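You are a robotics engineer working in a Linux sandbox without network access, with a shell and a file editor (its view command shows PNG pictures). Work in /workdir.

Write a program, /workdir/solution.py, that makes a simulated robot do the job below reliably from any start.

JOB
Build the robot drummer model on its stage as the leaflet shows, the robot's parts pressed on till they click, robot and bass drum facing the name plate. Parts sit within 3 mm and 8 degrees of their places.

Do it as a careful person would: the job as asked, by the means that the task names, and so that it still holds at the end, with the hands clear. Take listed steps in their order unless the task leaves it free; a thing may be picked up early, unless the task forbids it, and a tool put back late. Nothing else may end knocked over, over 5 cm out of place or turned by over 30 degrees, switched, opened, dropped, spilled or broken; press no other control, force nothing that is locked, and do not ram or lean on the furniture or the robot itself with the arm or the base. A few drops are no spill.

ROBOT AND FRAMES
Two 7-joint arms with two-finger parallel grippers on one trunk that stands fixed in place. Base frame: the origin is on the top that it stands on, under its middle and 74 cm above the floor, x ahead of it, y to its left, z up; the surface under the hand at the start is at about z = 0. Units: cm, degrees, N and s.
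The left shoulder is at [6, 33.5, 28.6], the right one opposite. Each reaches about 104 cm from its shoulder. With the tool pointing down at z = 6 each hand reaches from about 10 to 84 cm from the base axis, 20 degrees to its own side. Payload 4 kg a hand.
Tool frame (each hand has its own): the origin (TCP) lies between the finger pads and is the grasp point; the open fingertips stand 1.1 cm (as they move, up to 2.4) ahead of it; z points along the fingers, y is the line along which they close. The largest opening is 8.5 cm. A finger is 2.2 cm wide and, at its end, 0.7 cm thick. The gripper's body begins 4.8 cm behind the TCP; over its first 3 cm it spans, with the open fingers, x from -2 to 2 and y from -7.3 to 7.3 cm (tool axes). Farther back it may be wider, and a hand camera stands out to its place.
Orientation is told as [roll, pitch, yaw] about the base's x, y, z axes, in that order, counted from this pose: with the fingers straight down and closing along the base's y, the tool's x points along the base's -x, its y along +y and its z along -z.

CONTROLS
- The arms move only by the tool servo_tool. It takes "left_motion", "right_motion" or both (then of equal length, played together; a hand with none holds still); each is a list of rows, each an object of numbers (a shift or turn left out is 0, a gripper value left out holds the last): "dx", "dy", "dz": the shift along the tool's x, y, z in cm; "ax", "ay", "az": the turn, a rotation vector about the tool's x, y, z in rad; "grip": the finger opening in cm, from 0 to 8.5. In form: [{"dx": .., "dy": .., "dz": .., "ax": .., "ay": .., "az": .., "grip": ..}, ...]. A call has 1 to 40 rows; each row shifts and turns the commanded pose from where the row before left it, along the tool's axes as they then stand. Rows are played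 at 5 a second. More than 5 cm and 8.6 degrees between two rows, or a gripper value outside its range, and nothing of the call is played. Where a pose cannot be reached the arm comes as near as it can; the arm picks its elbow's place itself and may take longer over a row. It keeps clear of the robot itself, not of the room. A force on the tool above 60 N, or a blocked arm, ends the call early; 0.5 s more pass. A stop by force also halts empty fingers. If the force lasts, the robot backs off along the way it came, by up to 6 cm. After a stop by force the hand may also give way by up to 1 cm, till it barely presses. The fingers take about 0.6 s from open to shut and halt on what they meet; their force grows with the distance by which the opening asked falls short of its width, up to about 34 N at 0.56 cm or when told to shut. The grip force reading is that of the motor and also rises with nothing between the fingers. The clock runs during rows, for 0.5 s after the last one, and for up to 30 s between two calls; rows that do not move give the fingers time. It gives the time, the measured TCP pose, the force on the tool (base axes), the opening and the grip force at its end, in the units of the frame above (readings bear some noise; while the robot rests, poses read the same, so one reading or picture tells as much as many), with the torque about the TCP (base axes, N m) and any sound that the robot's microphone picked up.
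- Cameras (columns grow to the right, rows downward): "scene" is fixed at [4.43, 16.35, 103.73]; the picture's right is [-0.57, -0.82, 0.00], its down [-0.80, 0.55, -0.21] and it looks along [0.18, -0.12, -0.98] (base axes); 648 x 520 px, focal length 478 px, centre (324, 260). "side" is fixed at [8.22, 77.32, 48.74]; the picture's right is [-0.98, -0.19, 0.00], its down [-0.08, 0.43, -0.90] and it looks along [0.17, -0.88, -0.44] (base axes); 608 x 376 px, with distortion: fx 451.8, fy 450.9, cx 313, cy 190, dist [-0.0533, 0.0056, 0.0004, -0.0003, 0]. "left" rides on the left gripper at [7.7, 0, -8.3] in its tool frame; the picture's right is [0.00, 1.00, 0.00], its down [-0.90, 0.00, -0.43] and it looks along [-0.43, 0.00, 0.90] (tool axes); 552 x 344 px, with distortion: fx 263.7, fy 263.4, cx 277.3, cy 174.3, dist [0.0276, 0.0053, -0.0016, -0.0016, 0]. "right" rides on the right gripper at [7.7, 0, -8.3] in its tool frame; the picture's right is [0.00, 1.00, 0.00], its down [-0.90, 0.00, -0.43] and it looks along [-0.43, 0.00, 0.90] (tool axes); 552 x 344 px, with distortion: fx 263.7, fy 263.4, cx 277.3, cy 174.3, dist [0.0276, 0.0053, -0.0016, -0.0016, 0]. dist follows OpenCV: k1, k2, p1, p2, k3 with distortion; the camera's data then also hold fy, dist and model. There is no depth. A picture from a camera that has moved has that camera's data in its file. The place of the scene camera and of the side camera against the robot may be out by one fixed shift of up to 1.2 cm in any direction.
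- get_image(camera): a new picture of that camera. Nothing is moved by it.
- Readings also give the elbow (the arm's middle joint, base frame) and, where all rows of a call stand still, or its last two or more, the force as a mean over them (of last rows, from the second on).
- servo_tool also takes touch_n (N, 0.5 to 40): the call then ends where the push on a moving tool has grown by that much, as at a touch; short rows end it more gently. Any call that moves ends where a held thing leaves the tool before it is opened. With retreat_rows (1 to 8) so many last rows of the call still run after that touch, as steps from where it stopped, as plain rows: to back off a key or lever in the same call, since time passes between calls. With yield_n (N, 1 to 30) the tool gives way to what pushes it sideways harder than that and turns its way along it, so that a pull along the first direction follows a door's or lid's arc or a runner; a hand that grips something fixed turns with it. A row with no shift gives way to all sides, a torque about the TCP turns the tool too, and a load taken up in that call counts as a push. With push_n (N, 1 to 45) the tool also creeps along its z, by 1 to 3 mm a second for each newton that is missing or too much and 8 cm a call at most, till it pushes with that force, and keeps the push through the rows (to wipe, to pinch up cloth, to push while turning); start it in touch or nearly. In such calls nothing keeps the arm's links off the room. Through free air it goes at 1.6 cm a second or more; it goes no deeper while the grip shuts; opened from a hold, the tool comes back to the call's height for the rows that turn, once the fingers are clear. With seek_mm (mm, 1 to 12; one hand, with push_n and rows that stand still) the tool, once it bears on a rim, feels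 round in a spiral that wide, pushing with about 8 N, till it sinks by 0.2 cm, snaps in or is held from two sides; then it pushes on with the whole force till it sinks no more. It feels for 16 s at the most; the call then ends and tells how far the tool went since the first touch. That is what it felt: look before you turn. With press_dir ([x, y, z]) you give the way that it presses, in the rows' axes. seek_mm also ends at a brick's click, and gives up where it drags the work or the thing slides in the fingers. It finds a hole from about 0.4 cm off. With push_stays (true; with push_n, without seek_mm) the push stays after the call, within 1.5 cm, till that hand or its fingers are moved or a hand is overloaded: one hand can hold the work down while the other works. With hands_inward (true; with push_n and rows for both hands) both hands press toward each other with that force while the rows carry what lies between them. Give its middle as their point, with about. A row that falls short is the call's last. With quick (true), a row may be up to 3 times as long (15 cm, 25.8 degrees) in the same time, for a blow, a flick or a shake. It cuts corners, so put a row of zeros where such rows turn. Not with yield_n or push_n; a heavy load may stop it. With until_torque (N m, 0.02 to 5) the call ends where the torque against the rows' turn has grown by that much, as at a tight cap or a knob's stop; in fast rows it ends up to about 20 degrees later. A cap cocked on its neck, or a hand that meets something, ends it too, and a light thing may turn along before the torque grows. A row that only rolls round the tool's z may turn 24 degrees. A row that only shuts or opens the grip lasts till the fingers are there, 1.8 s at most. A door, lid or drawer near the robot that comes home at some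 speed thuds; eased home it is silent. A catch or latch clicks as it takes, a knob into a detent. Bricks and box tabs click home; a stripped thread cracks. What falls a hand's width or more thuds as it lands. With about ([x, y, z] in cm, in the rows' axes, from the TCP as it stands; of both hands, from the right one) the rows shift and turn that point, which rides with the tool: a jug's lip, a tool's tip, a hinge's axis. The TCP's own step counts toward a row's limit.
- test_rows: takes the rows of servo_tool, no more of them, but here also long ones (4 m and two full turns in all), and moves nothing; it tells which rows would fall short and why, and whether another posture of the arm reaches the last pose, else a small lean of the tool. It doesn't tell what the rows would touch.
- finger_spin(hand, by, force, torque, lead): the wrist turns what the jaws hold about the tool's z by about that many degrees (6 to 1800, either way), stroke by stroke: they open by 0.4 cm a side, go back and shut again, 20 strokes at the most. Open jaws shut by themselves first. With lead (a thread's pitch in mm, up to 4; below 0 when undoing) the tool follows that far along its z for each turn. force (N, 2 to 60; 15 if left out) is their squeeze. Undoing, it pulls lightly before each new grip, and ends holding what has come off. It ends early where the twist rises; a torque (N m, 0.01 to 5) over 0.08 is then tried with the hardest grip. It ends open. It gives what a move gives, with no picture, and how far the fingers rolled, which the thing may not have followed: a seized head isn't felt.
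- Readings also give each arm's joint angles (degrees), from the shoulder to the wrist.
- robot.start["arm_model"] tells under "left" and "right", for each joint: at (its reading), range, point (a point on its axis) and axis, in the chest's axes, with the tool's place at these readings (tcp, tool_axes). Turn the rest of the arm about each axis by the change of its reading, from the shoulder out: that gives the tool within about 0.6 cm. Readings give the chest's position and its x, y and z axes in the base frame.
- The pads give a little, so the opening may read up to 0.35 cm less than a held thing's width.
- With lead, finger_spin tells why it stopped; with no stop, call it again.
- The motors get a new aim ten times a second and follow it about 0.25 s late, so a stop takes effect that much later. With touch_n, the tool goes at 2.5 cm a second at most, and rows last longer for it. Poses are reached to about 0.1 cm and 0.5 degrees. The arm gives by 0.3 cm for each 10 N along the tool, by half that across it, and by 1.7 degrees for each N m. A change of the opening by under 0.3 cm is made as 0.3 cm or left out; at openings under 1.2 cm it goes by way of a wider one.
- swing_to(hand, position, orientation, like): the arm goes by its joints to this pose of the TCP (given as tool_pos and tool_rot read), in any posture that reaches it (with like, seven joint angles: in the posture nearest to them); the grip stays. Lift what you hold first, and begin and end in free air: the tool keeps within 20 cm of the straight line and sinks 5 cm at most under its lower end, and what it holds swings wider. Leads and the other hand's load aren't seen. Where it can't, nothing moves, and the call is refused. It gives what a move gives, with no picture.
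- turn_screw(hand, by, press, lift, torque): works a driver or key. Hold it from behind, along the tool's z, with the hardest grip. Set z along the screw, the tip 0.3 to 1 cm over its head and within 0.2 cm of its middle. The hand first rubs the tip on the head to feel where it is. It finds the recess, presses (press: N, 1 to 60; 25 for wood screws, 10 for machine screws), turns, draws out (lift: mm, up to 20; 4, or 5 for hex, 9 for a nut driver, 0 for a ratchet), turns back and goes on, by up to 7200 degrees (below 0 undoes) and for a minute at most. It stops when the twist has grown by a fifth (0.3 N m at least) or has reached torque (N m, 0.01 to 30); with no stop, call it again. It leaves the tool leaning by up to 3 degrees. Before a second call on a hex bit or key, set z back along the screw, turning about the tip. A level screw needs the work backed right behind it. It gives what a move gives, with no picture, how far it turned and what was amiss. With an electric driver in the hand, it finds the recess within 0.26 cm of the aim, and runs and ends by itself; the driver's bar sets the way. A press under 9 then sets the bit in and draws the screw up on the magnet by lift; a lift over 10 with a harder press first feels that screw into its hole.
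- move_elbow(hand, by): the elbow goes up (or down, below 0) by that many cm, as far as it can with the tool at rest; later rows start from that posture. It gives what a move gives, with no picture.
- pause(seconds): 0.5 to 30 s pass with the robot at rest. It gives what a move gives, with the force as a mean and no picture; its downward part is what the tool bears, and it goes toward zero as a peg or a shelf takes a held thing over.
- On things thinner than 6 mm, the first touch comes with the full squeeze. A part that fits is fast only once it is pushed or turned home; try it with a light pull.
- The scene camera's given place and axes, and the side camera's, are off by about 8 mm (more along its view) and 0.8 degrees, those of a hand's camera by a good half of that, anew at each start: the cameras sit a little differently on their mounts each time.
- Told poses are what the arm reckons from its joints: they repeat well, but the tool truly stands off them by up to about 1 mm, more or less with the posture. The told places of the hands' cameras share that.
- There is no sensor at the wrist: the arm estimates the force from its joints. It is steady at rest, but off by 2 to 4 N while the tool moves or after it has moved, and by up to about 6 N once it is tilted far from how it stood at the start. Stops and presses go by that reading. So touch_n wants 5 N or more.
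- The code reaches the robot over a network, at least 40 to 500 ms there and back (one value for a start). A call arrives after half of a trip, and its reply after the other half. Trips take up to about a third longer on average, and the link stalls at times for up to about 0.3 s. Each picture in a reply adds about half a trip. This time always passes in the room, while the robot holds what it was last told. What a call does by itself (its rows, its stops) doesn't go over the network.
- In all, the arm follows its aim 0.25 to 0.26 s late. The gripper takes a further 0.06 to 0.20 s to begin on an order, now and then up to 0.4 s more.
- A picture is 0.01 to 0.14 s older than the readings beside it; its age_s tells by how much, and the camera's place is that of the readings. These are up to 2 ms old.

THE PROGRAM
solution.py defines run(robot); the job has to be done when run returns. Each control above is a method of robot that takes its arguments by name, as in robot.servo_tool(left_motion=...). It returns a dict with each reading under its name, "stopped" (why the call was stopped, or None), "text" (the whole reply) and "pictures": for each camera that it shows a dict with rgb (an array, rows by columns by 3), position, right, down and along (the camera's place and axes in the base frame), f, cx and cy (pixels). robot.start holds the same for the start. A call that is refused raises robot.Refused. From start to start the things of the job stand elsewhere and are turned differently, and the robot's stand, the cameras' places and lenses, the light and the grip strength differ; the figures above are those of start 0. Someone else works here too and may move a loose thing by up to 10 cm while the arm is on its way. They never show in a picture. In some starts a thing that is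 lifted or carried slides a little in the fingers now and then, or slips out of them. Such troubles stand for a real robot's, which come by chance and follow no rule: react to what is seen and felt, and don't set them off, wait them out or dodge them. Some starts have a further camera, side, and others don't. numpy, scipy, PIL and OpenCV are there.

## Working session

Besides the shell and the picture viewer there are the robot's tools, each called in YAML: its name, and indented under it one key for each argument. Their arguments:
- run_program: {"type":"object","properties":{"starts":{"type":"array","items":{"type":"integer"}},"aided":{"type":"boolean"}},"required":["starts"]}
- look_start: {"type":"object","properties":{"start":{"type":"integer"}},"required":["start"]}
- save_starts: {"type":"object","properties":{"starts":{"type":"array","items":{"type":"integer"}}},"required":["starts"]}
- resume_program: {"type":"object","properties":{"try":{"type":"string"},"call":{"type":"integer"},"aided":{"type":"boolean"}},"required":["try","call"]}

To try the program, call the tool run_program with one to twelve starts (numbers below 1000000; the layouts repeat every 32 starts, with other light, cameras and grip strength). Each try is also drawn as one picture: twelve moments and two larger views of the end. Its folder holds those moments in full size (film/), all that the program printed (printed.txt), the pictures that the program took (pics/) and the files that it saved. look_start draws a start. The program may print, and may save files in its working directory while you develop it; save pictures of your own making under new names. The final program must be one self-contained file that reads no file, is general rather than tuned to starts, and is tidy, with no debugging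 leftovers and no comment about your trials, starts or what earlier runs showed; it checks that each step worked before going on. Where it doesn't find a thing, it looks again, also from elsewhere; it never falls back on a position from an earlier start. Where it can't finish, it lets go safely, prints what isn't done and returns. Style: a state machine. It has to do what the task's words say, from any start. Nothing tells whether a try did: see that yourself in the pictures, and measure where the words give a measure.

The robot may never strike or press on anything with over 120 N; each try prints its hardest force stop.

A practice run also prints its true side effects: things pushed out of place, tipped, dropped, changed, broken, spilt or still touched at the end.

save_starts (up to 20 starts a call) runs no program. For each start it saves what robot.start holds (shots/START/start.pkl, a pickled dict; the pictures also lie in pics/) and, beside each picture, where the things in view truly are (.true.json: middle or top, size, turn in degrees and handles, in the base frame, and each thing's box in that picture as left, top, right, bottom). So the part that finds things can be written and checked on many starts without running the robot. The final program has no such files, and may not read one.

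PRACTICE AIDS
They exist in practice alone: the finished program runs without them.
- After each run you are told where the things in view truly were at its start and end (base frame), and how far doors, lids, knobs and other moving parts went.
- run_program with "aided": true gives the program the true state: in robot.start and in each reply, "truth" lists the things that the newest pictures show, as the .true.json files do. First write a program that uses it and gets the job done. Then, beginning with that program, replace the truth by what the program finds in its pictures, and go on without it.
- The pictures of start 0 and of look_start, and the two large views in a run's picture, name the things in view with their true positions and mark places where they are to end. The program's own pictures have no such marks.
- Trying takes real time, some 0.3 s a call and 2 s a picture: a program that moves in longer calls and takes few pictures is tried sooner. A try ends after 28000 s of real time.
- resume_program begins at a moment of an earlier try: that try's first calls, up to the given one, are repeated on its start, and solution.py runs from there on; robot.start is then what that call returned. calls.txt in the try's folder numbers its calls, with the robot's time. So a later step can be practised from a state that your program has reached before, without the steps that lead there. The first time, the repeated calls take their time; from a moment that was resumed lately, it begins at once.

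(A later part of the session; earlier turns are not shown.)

```bash
cd /workdir; cat dev/src/70_builder.py
```

```text
# -------------------------------------------------------------------------------------- state machine

State = enum.Enum('State', 'SURVEY CHOOSE FIND PICK SHOVE CARRY PASS_ON LINE_UP SEAT PRESS CHECK SET_DOWN RECOVER REVIEW FINISH')

HOVER = PEG + 0.35  # the height of a part over its seat while it is lined up
TOUCH, SETTLING, COAXING, CLICKING = 6, 8, 12, 28  # forces
EMPTY = 0.3  # an opening with nothing between the fingers
MOST_TRIES = 12


class Builder:
    """Builds the model. Each state is a method that returns the next state; a setback leads to RECOVER."""

    def __init__(self, robot):
        self.cell = Cell(robot)
        self.scene = Scene(self.cell)
        self.planner = Planner(self.cell)
        self.part = self.hand = None
        self.surveys = self.reviews = self.setbacks = 0
        self.passes = self.misses = self.stumbles = 0  # since the part was picked up

    def run(self):
        state = State.SURVEY
        while state:
            try:
                state = getattr(self, state.name.lower())()
            except (Setback, self.cell.robot.Refused) as trouble:
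                print(f'{state.name}, {self.part.name if self.part else "stage"}: {trouble}')
                self.setbacks += 1
                self.stumbles += 1
                if self.part:
                    self.part.tries += 1
                state = State.RECOVER if self.setbacks < 80 else State.FINISH

    def survey(self):
        """Looks over the whole table and finds everything that is not yet in its place."""
        scene = self.scene
        self.surveys += 1
        if self.surveys == 1:
            for hand in self.cell.hands:
                hand.servo(glide(hand.aim, pose((36, 20 * hand.side, 21), TOOL_DOWN)))
            for hand in self.cell.hands:
                hand.raise_elbow()
                hand.reset_posture()
        pictures = scene.tour()
        if scene.board.pose is None:
            scene.find_room(pictures)
        else:
            scene.find_stage_again(pictures)
        scene.find_parts([part for part in scene.parts if not part.seated], pictures)
        return State.CHOOSE

    def choose(self):
        """Takes the first part in the leaflet's order that is still to do and has something to stand on."""
        if self.scene.board.pose is None:
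            return State.SURVEY if self.surveys < 3 else State.FINISH
        self.part = next((part for part in self.scene.parts if not part.done and part.tries < MOST_TRIES
                          and (part.parent is self.scene.stage or part.parent.done)), None)
        if self.part is None:
            return State.REVIEW
        return State.CHECK if self.part.seated else State.FIND

    def find(self):
        """Makes sure where the part lies and which way round."""
        part = self.part
        for twin in self.scene.parts:
            if twin.kind is part.kind and twin is not part and not twin.seated and twin.pose is not None:
                if part.pose is None or part.crosses(twin) != (part.tries // 2 % 2 == 1):
                    part.trade(twin)
        if part.pose is not None and (part.certain or self.scene.inspect(part)):
            return State.PICK
        part.tries += 2
        return State.SURVEY if self.surveys < 9 else State.CHOOSE

    def pick(self):
        """Picks the part up. Where that cannot be done, or fails again and again, the part is shoved first."""
        part = self.part
        part.fumbles += 1
        for hand, grasp, lean, width in self.planner.picks(part) if part.fumbles % 4 else ():
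            if self.cell.try_to_go(hand, part.pose @ grasp @ lean @ BACK, width + SPARE):
                break
        else:
            return State.SHOVE
        self.hand, part.certain = hand, False
        self.passes = self.misses = self.stumbles = 0
        if not self.scene.refine(part, [*part.pictures[:3], hand.picture()]):
            raise Setback('it is not where it was')
        self.close_on(hand, grasp, width, lean)
        hand.slide(LIFT @ hand.aim, step=0.8)
        part.fumbles = 0
        return State.CARRY

    def shove(self):
        """Pushes the part a little way along with the shut fingertips, clear of what it lies against."""
        part = self.part
        part.certain = False
        for hand, tool, stroke in self.planner.shoves(part):
            if self.cell.try_to_go(hand, LIFT @ tool, 0):
                break
        else:
            raise Setback('there is no way to grip it')
        self.hand = hand
        if hand.slide(tool, step=0.35, touch_n=TOUCH + 1):
            hand.slide(shift(z=0.15) @ hand.aim)
        hand.slide(stroke @ hand.aim, step=0.3, touch_n=TOUCH + 2)
        hand.slide(LIFT @ hand.aim, step=1)
        part.pose = pose(0.6 * stroke[:3, 3]) @ part.pose
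        part.tries += 1
        return State.CHOOSE

    def close_on(self, hand, grasp, width, lean=EYE):
        """Feels its way to the grasp, shuts the fingers, which squares the part to them, and checks their width."""
        tool = self.part.pose @ grasp @ lean
        hand.slide(tool @ shift(z=-2.5), touch_n=TOUCH + 2)
        if hand.slide(tool, step=0.35, touch_n=TOUCH + 1):
            if length(hand.tool[:3, 3] - tool[:3, 3]) > 0.45:
                raise Setback('the fingers met something on the way')
            hand.slide(hand.aim @ shift(z=-0.15))
        hand.grip(0)
        if abs(hand.width - width) > 0.45:
            hand.grip(width + SPARE)
            raise Setback('the fingers did not close on it')
        self.part.pose = tool @ inverse(grasp)
        hand.take(self.part)

    def let_go(self, hand):
        hand.load = None
        hand.grip(hand.width + SPARE)
        hand.slide(hand.aim @ BACK, step=1.2)

    def feel_load(self):
        if self.hand.width < EMPTY:
            raise Setback('it has slipped from the fingers')

    def carry(self):
        """Takes the part to its seat if the grasp allows, and has the other hand's camera watch."""
        hand = self.hand
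        self.feel_load()
        self.scene.locate_load(hand, [hand.picture()])
        if self.stumbles > 2 or self.part.tries >= MOST_TRIES:
            return State.SET_DOWN
        if any(self.cell.try_to_go(hand, LIFT @ tool) for tool in self.planner.seats(hand)):
            self.scene.watch(hand)
            return State.LINE_UP
        return State.PASS_ON if self.passes < 2 else State.SET_DOWN

    def pass_on(self):
        """Hands the part over to the other hand."""
        part, giver, taker = self.part, self.hand, self.hand.other
        self.passes += 1
        at_seat = self.planner.table(taker, part, part.seat).min(0)
        for _, tool, grasp, width in self.planner.meetings(giver, part, giver.hold, giver.width, at_seat):
            if self.cell.try_to_go(giver, tool) and self.cell.try_to_go(taker, part.pose @ grasp @ BACK, width + SPARE):
                break
        else:
            return State.SET_DOWN
        self.feel_load()
        pictures = self.cell.pictures(taker)
        if not (self.scene.locate_load(giver, pictures) and self.scene.refine(part, pictures)):
            raise Setback('the other hand does not see it')
        self.close_on(taker, grasp, width)
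        self.hand = taker
        self.let_go(giver)
        return State.CARRY

    def measure_load(self):
        """Measures the held part against its seat, in pictures from both hands."""
        self.feel_load()
        pictures = self.cell.pictures(self.hand)
        if not self.scene.locate_load(self.hand, pictures):
            raise Setback('it is not to be seen in the fingers')
        if not self.scene.measure_seat(self.part, pictures):
            raise Setback('its seat is not where it was')

    def over_seat(self, height):
        """The aim that holds the part this far over its seat."""
        return shift(z=height) @ self.part.seat @ inverse(self.part.pose) @ self.hand.aim

    def line_up(self):
        """Holds the socket just over the peg."""
        for _ in range(5):
            self.measure_load()
            sideways, height, degrees = self.part.misfit
            if sideways < 0.15 and PEG < height < HOVER + 0.4 and degrees < 3:
                return State.SEAT
            if degrees > 12 or sideways > 2:
                raise Setback('it has shifted in the fingers')
            if height > HOVER + 1 or height < PEG + 0.1:
                self.hand.slide(self.over_seat(HOVER + 0.6), touch_n=TOUCH + 2)
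            self.hand.slide(self.over_seat(HOVER), step=0.3, still=2, touch_n=TOUCH + 2)
        raise Setback('it does not hold still over its peg')

    def seat(self):
        """Lowers the part onto its peg by touch, pushes it home and lets go. After a miss it tries a little to one side."""
        part, hand = self.part, self.hand
        nudge = pose(turn(Z, 137 * self.misses)[:3, 0] * (0.13 + 0.012 * self.misses) * (self.misses > 1))
        centred = length(carry(inverse(hand.hold), 0.7 * fingertip_reach(hand.width) * Z[None])[0, :2]) < 1.3
        self.cell.sounds = ''
        hand.slide(nudge @ self.over_seat(HOVER - 0.1), still=1)
        hand.slide(shift(z=-0.35 - part.misfit[1]) @ hand.aim, step=0.12, touch_n=TOUCH)
        if centred and part.misfit[1] > 0.3:
            hand.push(COAXING)
        if part.misfit[1] < 0.62:
            hand.push(CLICKING if part.kind.crown and centred else SETTLING)
            self.measure_load()
        if part.misfit[1] > (0.55 if part.kind.crown else 0.3) or part.misfit[2] > 9:
            hand.slide(shift(z=2) @ hand.aim, step=0.6)
            self.misses += 1
            if self.misses % 5 == 0:
                raise Setback('it does not go onto its peg')
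            return State.LINE_UP
        self.straighten(part.parent)
        part.seated, part.clicked = True, 'snap' in self.cell.sounds
        self.let_go(hand)
        return State.CHECK

    def straighten(self, parent):
        """Turns what the held part stands on back into line, if it has been turned within the play of its peg."""
        if parent is not self.scene.stage and not parent.clicked and not parent.kind.is_round and parent.misfit[2] > 2:
            self.hand.slide(pose((parent.seat - parent.pose)[:3] @ self.part.offset[:, 3]) @ self.hand.aim, step=0.1, still=2)
            self.measure_load()

    def check(self):
        """Looks whether the part sits in its place."""
        part, scene = self.part, self.scene
        if not (scene.measure_seat(part, self.cell.pictures(self.hand)) and part.in_place):
            part.pose = part.seat
            pictures = scene.round_stage(40, 24)
            scene.find_stage_again(pictures)
            if not (scene.measure_seat(part, pictures) and part.in_place):
                scene.unseat(part)
                raise Setback('it does not sit in its place')
        if part.kind.crown and not part.clicked:
            return State.PRESS
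        part.done = True
        return State.CHOOSE

    def press(self):
        """Presses one of the robot's parts home with the shut fingertips."""
        part = self.part
        for hand, tool in self.planner.presses(part):
            if self.cell.try_to_go(hand, LIFT @ tool, 0):
                break
        else:
            raise Setback('there is no way to press it')
        self.hand, self.cell.sounds = hand, ''
        hand.slide(shift(z=0.6) @ tool, touch_n=TOUCH + 2)
        hand.slide(shift(z=-0.9) @ tool, step=0.15, touch_n=TOUCH)
        hand.push(CLICKING + 2 * part.tries)
        part.clicked = 'snap' in self.cell.sounds
        hand.slide(shift(z=1.5) @ LIFT @ tool)
        hand.grip(4)
        if not part.clicked:
            raise Setback('it did not click')
        return State.CHECK

    def set_down(self):
        """Puts the part on a free spot of the board, to take it anew."""
        hand = self.hand
        self.part.tries += 1
        for tool in self.planner.rests(hand):
            if self.cell.try_to_go(hand, LIFT @ tool):
                hand.slide(shift(z=-1.5) @ tool, step=0.3, touch_n=TOUCH)
                self.let_go(hand)
                return State.CHOOSE
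        raise Setback('there is no place to put it down')

    def recover(self):
        """Draws the hands back, and finds out whether the part is still held and the stage still in its place."""
        scene = self.scene
        for hand in self.cell.hands:
            if hand.load and hand.width < EMPTY:
                hand.load.pose = shift(z=2 - hand.load.centre[2]) @ hand.load.pose
                hand.load = None
            self.cell.withdraw(hand)
        if scene.board.pose is not None and not scene.measure([], self.cell.pictures(self.cell.hands[0]))[0]:
            scene.find_stage_again(scene.round_stage(55, 28))
        if self.hand and self.hand.load:
            return State.CARRY
        return State.SURVEY if self.part and self.part.tries % 4 == 3 else State.CHOOSE

    def review(self):
        """Looks the whole model over; what has come out of place is done again."""
        scene, done = self.scene, [part for part in self.scene.parts if part.done]
        self.reviews += 1
        seen = scene.measure(done, scene.round_stage(35, 24))
        doubtful = [part for part, there in zip(done, seen[1:]) if not (there and part.in_place)]
        for part in doubtful:
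            part.done = False
        return State.CHOOSE if doubtful and self.reviews < 4 else State.FINISH

    def finish(self):
        """Takes the hands clear and tells what is not done."""
        for hand in self.cell.hands * 2:
            with contextlib.suppress(Setback, self.cell.robot.Refused):
                if hand.load:
                    hand.slide(shift(z=-hand.load.centre[2]) @ hand.aim, step=0.7, touch_n=TOUCH + 2)
                    self.let_go(hand)
                self.cell.withdraw(hand)
                self.cell.park(hand, lambda park: abs(abs(park[1, 3]) - 38))
        missing = [part.name for part in self.scene.parts if not part.done]
        print('Not done: ' + ', '.join(missing) if missing else 'The drummer is built.')


def run(robot):
    Builder(robot).run()
```

```bash
cd /workdir; cat dev/src/50_scene.py dev/src/22_kit.py
```

```text
# ---------------------------------------------------------------------------------------------- scene


LIKELY = 6  # the least score with which a part counts as found


def on_table(xs, ys, z, headings):
    places = np.array(list(itertools.product(xs, ys, [z])), float)
    return (pose(places)[:, None] @ turn(Z, np.array(headings))).reshape(-1, 4, 4)


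def overlap(part, shape, frame):
    """Whether a shape at this pose takes up the same place as a part."""
    return max(np.mean(part.shape.distance(carry(inverse(part.pose) @ frame, shape.skin[0])) < 0.2),
               np.mean(shape.distance(carry(inverse(frame) @ part.pose, part.shape.skin[0])) < 0.2)) > 0.12


class Scene:
    """Finds the stage, the parts and the room's fittings, and keeps their poses up to date."""

    def __init__(self, cell):
        self.cell, self.random = cell, cell.random
        self.stage = Thing('stage', STAGE)
        self.parts = kit(self.stage)
        self.board = Thing('board', BOARD, berth=0)
        self.leaflet = Thing('leaflet', LEAFLET, berth=0.2)
        self.furniture = Thing('furniture', FURNITURE, berth=1)
        self.rack = Thing('rack', RACK, shift(48.5), berth=3.2)
        self.trunk = Thing('trunk', TRUNK, EYE, berth=0.5)
        unseen = Shape(block(GREY, (0, 70), (-70, 70), (0, 12.5)),
                       block(GREY, (0, 30), (-36, 36), (-9, 0), place=shift(46) @ LEAFLET_PLANE))
        self.unseen = Thing('what has not been seen yet', unseen, EYE)
        cell.things += [self.board, self.unseen, self.stage, self.leaflet, self.furniture, self.rack, self.trunk, *self.parts]

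    def solids(self, skip=()):
        """The shapes and poses of what may hide a part."""
        return self.cell.solids([self.board, self.furniture, self.rack, self.unseen, *skip])

    def sights(self, pictures, skip=()):
        return [Sight(picture, self.solids(skip)) for picture in pictures]

    def tour(self):
        """Pictures of the whole table from all sides, each hand taking its own half."""
        pictures = []
        for hand in self.cell.hands[::-1]:
            for x, y, azimuth, elevation, distance in ((35, 2, 180, 55, 29), (35, 2, 90, 45, 32), (32, 30, 170, 60, 28),
                                                       (30, 30, 80, 62, 29), (19, 27, 0, 58, 29), (38, 31, -80, 55, 29),
                                                       (18, 6, 10, 58, 29), (35, 0, -60, 70, 27), (45, 15, 150, 62, 28)):
                target = np.array([x, hand.side * y, 2])
                pictures.append(self.cell.look([hand], target, hand.side * azimuth, elevation, distance, [self.unseen]))
        return [picture for picture in pictures if picture]

    def find_room(self, pictures):
        """Finds the stage, calibrates the cameras on it, and then finds the board and the leaflet."""
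        sights = self.sights(pictures, [self.stage, self.leaflet])
        mounts = {hand: Guess(EYE, 0.6, 0.6) for hand in self.cell.hands}
        self.find_stage(sights, mounts)
        sights = self.sights(pictures, [self.leaflet])
        starts = on_table(range(24, 44, 2), range(-12, 12, 2), 0, [0])
        board, agreement = find_sheet(sights, [GREEN], (-15.5, 15.5), (-39, 39), shift(z=BOARD_TOP), starts, self.random)
        if agreement < 0.3:
            raise Setback('the board is not to be seen')
        self.board.pose = board
        starts = board @ on_table(range(15, 23), range(-12, 13, 2), 0, [0])
        leaflet, _ = find_sheet(sights, [CREAM, BROWN, BLUE, RED, YELLOW], (0, 20), (-21, 21), LEAFLET_PLANE, starts, self.random)
        guess = Guess(leaflet, (1, 1, 0.01), (0.02, 0.02, 3))
        settle([(LEAFLET_FACE, guess, EYE)], pictures, self.solids([self.leaflet]), (10, 6, 4, 3))
        self.leaflet.pose = guess.pose
        self.furniture.pose = self.rack.pose = shift(np.clip(guess.pose[0, 3], *board[0, 3] + (16, 22)), board[1, 3])
        self.unseen.pose = None

    def find_stage(self, sights, mounts=None):
        """Finds the stage anywhere on the board, and tells its front by the name plate and the pegs."""
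        pictures = [sight.picture for sight in sights]
        starts = on_table(range(20, 50, 3), range(-20, 20, 3), BOARD_TOP, range(0, 180, 22))
        rough, _ = find_sheet(sights, [BROWN], (-11.8, 11.8), (-8.8, 8.8), shift(z=1.6), starts, self.random)
        guess = Guess(rough, (1, 1, 0.01), (0.02, 0.02, 3))
        found, counts = settle([(STAGE_FLOOR, guess, EYE)], pictures, [], (14, 10, 7, 5, 3), mounts)
        if share(found, counts) < 0.35:
            raise Setback('the stage is not to be seen')
        ways = [Guess(frame, (0.1, 0.1, 0.01), (0.02, 0.02, 0.3)) for frame in guess.pose @ turn(Z, [0, 180])]
        marks = [np.prod(settle([(STAGE_MARKS, way, EYE)], pictures, [(STAGE_FLOOR, guess.pose)], (2,), mounts), 0).sum()
                 for way in ways]
        guess = Guess(ways[np.argmax(marks)].first, (1, 1, 0.01), (0.02, 0.02, 3))
        settle([(STAGE, guess, EYE)], pictures, [], (3, 2, 2), mounts)
        self.move_stage(guess.pose)
        for hand, mount in (mounts or {}).items():
            hand.mount = hand.mount @ mount.pose

    def headroom(self, shape, frames):
        """How far a shape at each pose is above what it could rest on."""
        supports = [thing for thing in (self.board, self.leaflet) if thing.pose is not None]
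        gaps = [thing.shape.distance(carry(np.float32(inverse(thing.pose) @ frames), shape.tips)).min(1) for thing in supports]
        gaps.append(STAGE_SLAB.distance(carry(np.float32(inverse(self.stage.pose) @ frames), shape.tips)).min(1))
        return np.min(gaps, 0)

    def score(self, shape, frames, sights, count=260):
        """How well a resting shape at each pose explains the sights."""
        return likeness(shape, frames, sights, count) - 25 * np.maximum(np.abs(self.headroom(shape, frames)) - 0.1, 0)

    def fit(self, kind, seed, sights):
        """The score and the pose with which a kind of part best explains the sights around a seed point."""
        shape, random, count = kind.shape, self.random, 1500
        leans = np.concatenate([np.tile(EYE, (count // 2, 1, 1)), CUBE_TURNS[random.integers(24, size=count // 2)],
                                pose(rotation=Rotation.random(2 * count, random_state=random).as_matrix())])
        anchors = 0.8 * random.choice(kind.keyed, len(leans)) + 0.2 * kind.keyed.mean(0)
        frames = pose(seed) @ turn(Z, random.uniform(0, 360, len(leans))) @ leans @ pose(-anchors)
        drops = self.headroom(shape, frames)
        frames[:, 2, 3] -= drops
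        frames = frames[np.argsort(np.abs(drops) + random.random(len(drops)))[:count]]
        frames = frames[np.argsort(-likeness(shape, frames, sights, 50))[:12]]
        frames, _ = climb(lambda f: self.score(shape, f, sights, 70), frames, shape.centre, 0.6, 20, random)
        twins = frames[0] @ kind.twins
        frames = np.concatenate([frames[:4], twins[np.argsort(-likeness(shape, twins, sights))[:4]]])
        frames, _ = climb(lambda f: self.score(shape, f, sights, 100), frames, shape.centre, 0.4, 12, random)
        frames, scores = climb(lambda f: self.score(shape, f, sights), frames[:2], shape.centre, 0.2, 6, random)
        return scores[0], frames[0]

    def confirm(self, part, frame, sights):
        """Fits a part's edges from this pose and from its twins, and takes the best if enough of them are there."""
        pictures, results = [sight.picture for sight in sights], []
        twins = frame @ part.kind.twins
        scores = likeness(part.shape, twins, sights)
        for index in np.argsort(-scores)[:6]:
            if results and scores[index] < 0.6 * scores.max():
                break
            guess = part.kind.guess(twins[index], 0.4, 10)
            found, counts = settle([(part.shape, guess, EYE)], pictures, self.solids([part]), (5, 3, 2))
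            merit = self.score(part.shape, guess.pose[None], sights)[0] + 0.15 * ((found - 0.3) * counts).sum()
            results.append((merit, guess.pose, share(found, counts)))
        merit, frame, seen = max(results, key=lambda result: result[0])
        is_there = seen > part.kind.seen and merit > LIKELY
        if is_there:
            lead = merit - max((other for other, twin, _ in results if not part.kind.alike(frame, twin)), default=merit / 2)
            part.pose, part.pictures, part.certain = frame, pictures, lead > 16 and len(pictures) > 1
        return is_there

    def find_parts(self, parts, pictures):
        """Looks for these parts wherever the pictures show something that the known things do not explain."""
        for part in parts:
            part.pose = None
        coloured = [part for part in parts if part.shape is not STAND]
        for batch, by_colour in ((coloured, True), (parts, True), (parts, False)):
            batch = [part for part in batch if part.pose is None and (by_colour or part.shape is STAND)]
            if not batch:
                continue
            sights = self.sights(pictures)
            keys = {part.kind.key for part in batch}
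            seeds = blobs(sights, keys, self.cell.solids([self.unseen])) if by_colour else dict.fromkeys(keys, self.poles(sights))
            found = [(*self.fit(kind, seed, facing(sights, seed)), kind, seed)
                     for kind in dict.fromkeys(part.kind for part in batch) for seed in seeds[kind.key]]
            for score, frame, kind, seed in sorted(found, key=lambda entry: -entry[0]):
                part = next((part for part in batch if part.kind is kind and part.pose is None), None)
                if part and score > LIKELY and not any(other.pose is not None and overlap(other, kind.shape, frame) for other in batch):
                    updated = self.sights([sight.picture for sight in facing(sights, seed)])
                    if self.score(kind.shape, frame[None], updated)[0] > score / 2:
                        self.confirm(part, frame, updated)

    def poles(self, sights):
        """The likeliest places for the middle of a stand that is upright, or leans on the leaflet."""
        upright = on_table(np.arange(0, 58, 0.45), np.arange(-47, 47, 0.45), 0, [0])
        upright[:, 2, 3] -= self.board.shape.distance(carry(inverse(self.board.pose), upright[:, :3, 3] + 2 * Z)) - 2
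        tips = carry(self.leaflet.pose @ LEAFLET_PLANE, self.random.uniform((2, -21, 0.3), (13, 21, 0.3), (15000, 3)))
        rises = np.arcsin(np.minimum((tips[:, 2] - 1) / 10.75, 1))
        leaning = pose(tips) @ turn(Z, self.random.uniform(-80, 80, len(tips))) @ turn(Y, 90 - np.degrees(rises)) @ shift(z=-10.75)
        frames = np.concatenate([upright, leaning])
        scores = np.concatenate([likeness(STAND, chunk, sights, 30) for chunk in np.array_split(frames, 12)])
        return apart(carry(frames[np.argsort(-scores)[:300]], 5.5 * Z[None])[:, 0], 8)

    def inspect(self, part):
        """Looks at a part from close by, from as many sides as it takes. Returns whether it is there."""
        target, pictures = part.centre, []
        front = np.degrees(np.arctan2(-part.pose[1, 1], -part.pose[0, 1]))
        for side in (20, 120, -100, 190, 70):
            pictures += filter(None, [self.cell.look(self.cell.free_hands, target, front + side, 42, 18, [part])])
            if len(pictures) < 2:
                continue
            sights = self.sights(pictures, [part])
            if not (self.confirm(part, part.pose, sights) or self.confirm(part, self.fit(part.kind, target, sights)[1], sights)):
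                self.find_parts([part], pictures)
                if part.pose is None:
                    return self.search(part, target, pictures)
                target = part.centre
            if part.certain:
                break
        return len(pictures) > 1

    def search(self, part, spot, pictures=()):
        """Looks for a part all round the spot where it was last. Returns whether it was found."""
        pictures = list(pictures)
        for azimuth in (180, 60, -60):
            pictures += filter(None, [self.cell.look(self.cell.free_hands, spot * (1, 1, 0), azimuth, 62, 30, [part])])
        self.find_parts([part], pictures)
        return part.pose is not None

    def refine(self, part, pictures):
        """Sharpens a part's pose. Returns whether the last picture shows the part where it was."""
        guess = part.kind.guess(part.pose, 0.3, 6)
        found, counts = settle([(part.shape, guess, EYE)], pictures, self.solids([part]), (7, 4, 3, 2))
        if share(found[0, -1], counts[0, -1]) < part.kind.seen:
            return False
        gap = self.headroom(part.shape, guess.pose[None])[0]
        part.pose = shift(z=-0.6 * gap * (abs(gap) < 0.4)) @ guess.pose
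        return True

    def locate_load(self, hand, pictures):
        """Measures how the part sits in the fingers, where it may have slid. Returns whether it was seen."""
        part, sights, results = hand.load, self.sights(pictures, [hand.load]), []
        starts = hand.tool @ from_motion(self.random.normal(size=(8, 6)) * np.linspace(0, (1.2, 0, 1.2, 0, 0.3, 0), 8))
        slid, _ = climb(lambda tools: likeness(part.shape, tools @ hand.hold, sights), starts, (0, 0, 1.5),
                        (0.5, 0.1, 0.5), (2, 14, 2), self.random, rounds=7)
        for frame, favour in ((part.pose, 1.15), (slid[0] @ hand.hold, 1)):
            _, guess, offset = model = hand.model(frame)
            seen = share(*settle([model], pictures, self.solids([part]), (7, 4, 3, 2)))
            results.append((seen * favour, guess.pose @ offset))
        seen, frame = max(results, key=lambda result: result[0])
        if seen > part.kind.seen:
            part.pose = frame
        return seen > part.kind.seen

    def model(self, part, stage):
        """A part as it is to be fitted, in a hand or on its seat."""
        for hand in self.cell.hands:
            if hand.load is part:
                return hand.model(part.pose)
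        return part.shape, part.kind.guess(part.seat, *(0.04, 0.4) if part.done else (0.12, 2), stage, part.pose), EYE

    def measure(self, parts, pictures):
        """Fits the stage and these parts together. Returns whether the stage, and each part, were seen."""
        stage = Guess(self.stage.pose, (0.4, 0.4, 0.03), (0.1, 0.1, 1.5))
        models = [(STAGE, stage, EYE), *(self.model(part, stage) for part in parts)]
        found, counts = settle(models, pictures, self.solids([self.stage, *parts]), (7, 4, 3, 2, 2))
        seen = [share(*row) > least for *row, least in zip(found, counts, [SEEN, *(part.kind.seen for part in parts)])]
        if seen[0]:
            self.move_stage(stage.pose)
            for part, (_, guess, offset) in itertools.compress(zip(parts, models[1:]), seen[1:]):
                part.pose = guess.pose @ offset
        return seen

    def measure_seat(self, part, pictures):
        """Fits the stage, a part and what it stands on. Returns whether the stage and the part were seen."""
        return all(self.measure([part] if part.parent is self.stage else [part, part.parent], pictures)[:2])

    def find_stage_again(self, pictures):
        if not self.measure([], pictures)[0]:
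            self.find_stage(self.sights(pictures, [self.stage]))

    def move_stage(self, frame):
        for part in self.parts:
            if part.seated:
                part.pose = frame @ inverse(self.stage.pose) @ part.pose
        self.stage.pose = frame

    def unseat(self, part):
        """Counts a part as loose again, with all that stands on it."""
        part.seated = part.clicked = part.done = part.certain = False
        for child in self.parts:
            if child.parent is part and child.seated:
                self.unseat(child)

    def watch(self, hand):
        """Brings the other hand's camera to where it sees the held part and its peg across the view of this hand's own."""
        part = hand.load
        hovering, target = shift(z=1.2) @ part.seat, part.seat[:3, 3] + Z
        tool = hovering @ inverse(hand.hold)
        bearings = np.array(list(itertools.product(range(0, 360, 15), (20, 32, 45, 60), (16, 20, 25, 31))))
        eyes = target + bearings[:, 2:] * directions(bearings)
        solids = [*self.solids([part]), (gripper(hand.width), tool)]
        hidden = [blocked(point, eyes, solids, 0) for point in (target, target, *carry(hovering, part.shape.skin[0][:14]))]
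        across = angle(directions(bearings), unit((tool @ hand.camera)[:3, 3] - target))
        costs = 8 * np.mean(hidden, 0) + ((across - 90) / 30) ** 2 + bearings[:, 1:] @ (0.04, 0.25)
        costs += part.tries * self.random.random(len(costs))
        self.cell.aim_camera([hand.other], target, bearings, costs)

    def round_stage(self, elevation, distance):
        """Pictures of the stage from three sides."""
        skip = [self.stage, *(part for part in self.parts if part.seated)]
        views = [self.cell.look(self.cell.free_hands, self.stage.centre + 4 * Z, azimuth, elevation, distance, skip)
                 for azimuth in (-95, 180, 95)]
        return [picture for picture in views if picture]


SEEN = 0.22  # the share of its edges that shows a thing to be there


class Kind:
    """A sort of part: its shape, the colours that give it away and the places where it can be gripped.

    A grip is a point, the line along which the fingers close, the width there and a cost. The robot's parts
    click, and have a crown: the height of the spot over the socket that can be pressed. Chrome blurs edges,
    so a smaller share of them counts as seen on parts that have much of it.
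    """

    def __init__(self, shape, key, grips, is_round=False, crown=None, seen=SEEN):
        self.shape, self.key, self.grips, self.is_round, self.crown, self.seen = shape, key, grips, is_round, crown, seen
        self.spins = turn(Z, np.arange(0, 360, 20) if is_round else [0])

    def guess(self, frame, shifts, leans, parent=None, start=None):
        return Guess(frame, shifts, (leans, leans, 0.1 if self.is_round else max(leans, 2.5)), parent, start)

    def alike(self, frame, other, degrees=30):
        """Whether two poses show the part turned the same way."""
        return (angle(frame[:3, :3].T, other[:3, :3].T)[2 * self.is_round:] < degrees).all()

    def keyed(self):
        """The points of the skin that have the key colours."""
        points, _, owners, _ = self.shape.skin
        return points[np.isin(self.shape.colours[owners], self.key)]

    def twins(self):
        """The turns about its main body that may leave a part looking much the same."""
        heart = (self.keyed.min(0) + self.keyed.max(0)) / 2
        turns = turn(X, [0, 90, 180]) if self.is_round else CUBE_TURNS
        return pose(heart) @ turns @ pose(-heart)

    def grasps(self):
        """The tool poses, in the part's frame, from which the fingers can close on it; their widths and costs."""
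        found = []
        bites = (1.3, 0.8, 0.4, 0.1) if self.is_round else (1.3, 0.8, 0.4, 0.1, -0.2)
        for (centre, across, width, cost), bite in itertools.product(self.grips, bites):
            first = axes(X if across is Z else -Z, np.cross(across, X if across is Z else -Z))
            tools = pose(centre) @ turn(across, np.arange(0, 181, 15) if self.is_round else np.arange(0, 360, 10))
            tools = (tools @ pose(rotation=first) @ shift(z=bite - fingertip_reach(width)))[:, None] @ turn(Z, [0, 180])
            tools = tools.reshape(-1, 4, 4)
            for opening, back, need in ((width + 0.3, 0, 0.04), *((width + SPARE, back, 0.2) for back in (0, 1.5, 3, 5))):
                tools = tools[gripper(opening).gap(self.shape, inverse(tools @ shift(z=-back))) > need]
            touching = gripper(width - 0.3).gap(self.shape, inverse(tools)) < -0.1
            found += [(tool, width, cost + 0.7 / (bite + 0.35)) for tool in tools[touching]]
        return tuple(np.array(column) for column in zip(*found))


class Thing:
    """Something in the room, with its pose if that is known, and the berth that the hands give it."""

    def __init__(self, name, shape, place=None, berth=0.15):
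        self.name, self.shape, self.pose, self.berth = name, shape, place, berth

    @property
    def centre(self):
        return carry(self.pose, self.shape.centre[None])[0]


class Part(Thing):
    """A part of the model, its seat on its parent, and how far it has got."""

    def __init__(self, name, kind, parent, seat):
        super().__init__(name, kind.shape)
        self.kind, self.parent, self.offset = kind, parent, shift(*seat)
        self.pictures = []  # those that show it where it now lies
        self.certain = False  # whether they leave no doubt which way round it lies
        self.seated = self.clicked = self.done = False
        self.tries = self.fumbles = 0

    @property
    def seat(self):
        """Where the part belongs; a round part keeps the turn that it has."""
        seat = self.parent.pose @ self.offset
        if self.kind.is_round and self.pose is not None:
            return pose(seat[:3, 3], axes(seat[:3, 2], np.cross(self.pose[:3, 1], self.pose[:3, 2] + 1.01 * seat[:3, 2])))
        return seat

    @property
    def misfit(self):
        """How far the part is from its seat: sideways and upward in cm, and in degrees."""
        error = to_motion(inverse(self.seat) @ self.pose)
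        return length(error[:2]), error[2], np.degrees(length(error[3:]))

    @property
    def in_place(self):
        """Whether it sits on its seat; a part that is still to be pressed home may stand a little proud."""
        sideways, height, degrees = self.misfit
        proud = 0.5 if self.kind.crown and not self.clicked else 0
        return np.hypot(sideways, max(height - proud, -height, 0)) < 0.28 and degrees < 7

    def crosses(self, twin):
        """Whether this part and one of the same kind would pass each other on the ways to their seats."""
        return (self.centre - twin.centre)[1] * (self.seat - twin.seat)[1, 3] < 0

    def trade(self, twin):
        """Swaps places with a part of the same kind."""
        for name in ('pose', 'pictures', 'certain'):
            mine = getattr(self, name)
            setattr(self, name, getattr(twin, name))
            setattr(twin, name, mine)


def drum_kind(shape, radius, bottom, top, foot):
    grips = [((0, 0, (bottom + top) / 2), X, 2 * radius, 0), ((0, 0, top - 0.5), X, 2 * radius, 0.5),
             ((0, 0, -0.2), X, 2 * foot, 1)]
    return Kind(shape, (RED, CREAM), grips, is_round=True, seen=0.2)


def cymbal_kind(radius):
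    return Kind(cymbal(radius), (YELLOW,), [((0, 0, 1.25), X, 1.3, 0), ((0, 0, 0.1), X, 2 * radius, 8)], is_round=True)


def kit(stage):
    """The parts in the leaflet's order."""
    legs = Part('legs', Kind(LEGS, (BLUE,), [((0, 0, 4), X, 3.6, 0), ((0, -2.4, 3.95), X, 3.5, 3), ((0, 0, 0.6), X, 2.4, 4),
                                             ((0, -1.2, 3.95), Y, 4.8, 3), ((0, -2.9, 2.25), Z, 4.5, 3)], crown=5.5),
                stage, (0, 5.8, 1.6))
    torso = Part('torso', Kind(TORSO, (BLUE,), [((0, 0, 2.9), Y, 2.85, 0), ((0, 0, 1.1), Y, 2.85, 1), ((0, 0, 0.5), X, 4, 2),
                                                 ((2.2, 0, 2), Z, 4, 3), ((-2.2, 0, 2), Z, 4, 3)],
                               crown=5.3), legs, (0, 0, 4.6))
    arm = Kind(ARM, (BLUE,), [((0, -2.9, 0.65), X, 1.2, 0), ((0, 0.3, 0.78), Z, 1.55, 1), ((0, 0.3, 0.78), X, 1.5, 2),
                              ((0, -2.2, 0.63), Z, 1.25, 2)], crown=1.55)
    head = Kind(HEAD, (BLUE,), [((0, 0, 1.3), Y, 2.65, 0), ((0, 0, 1.2), X, 3.8, 0.5)], crown=2.5)
    bass = Part('bass drum', Kind(BASS, (RED, CREAM), [((0, 0, 5.1), Y, 4, 0), ((0, 0, 3.9), X, 5.6, 2)]), stage, (0, -5.2, 1.6))
    stand = Kind(STAND, (DARK,), [((0, 0, 9.65), X, 1.4, 2), ((0, 0, 5.5), X, 1.2, 0), ((0, 0, 4.8), X, 1.2, 0.7),
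                                  ((0, 0, 0.6), X, 2.8, 1)], is_round=True, seen=0.16)
    stands = [Part(f'{size} cymbal\'s stand', stand, stage, (x, -5.2, 1.6)) for size, x in (('large', -9.8), ('small', 9.8))]
    return [legs, torso,
            Part('right arm', arm, torso, (-3.2, 0, 2.4)), Part('left arm', arm, torso, (3.2, 0, 2.4)),
            Part('head', head, torso, (0, 0, 4.4)),
            Part('snare drum', drum_kind(SNARE, 2.2, 3.6, 4.9, 1.5), stage, (6.6, 2.8, 1.6)),
            Part('floor tom', drum_kind(FLOOR_TOM, 2.3, 1.2, 5.2, 1.5), stage, (-6.6, 2.8, 1.6)),
            bass,
            Part('large tom', drum_kind(LARGE_TOM, 2, 1.1, 3.5, 1), bass, (-2.6, 0, 7.8)),
            Part('small tom', drum_kind(SMALL_TOM, 1.5, 1.1, 2.7, 1), bass, (2.6, 0, 7.8)),
            *stands,
            Part('large cymbal', cymbal_kind(2.9), stands[0], (0, 0, 9.8)),
            Part('small cymbal', cymbal_kind(2.1), stands[1], (0, 0, 9.8))]
```

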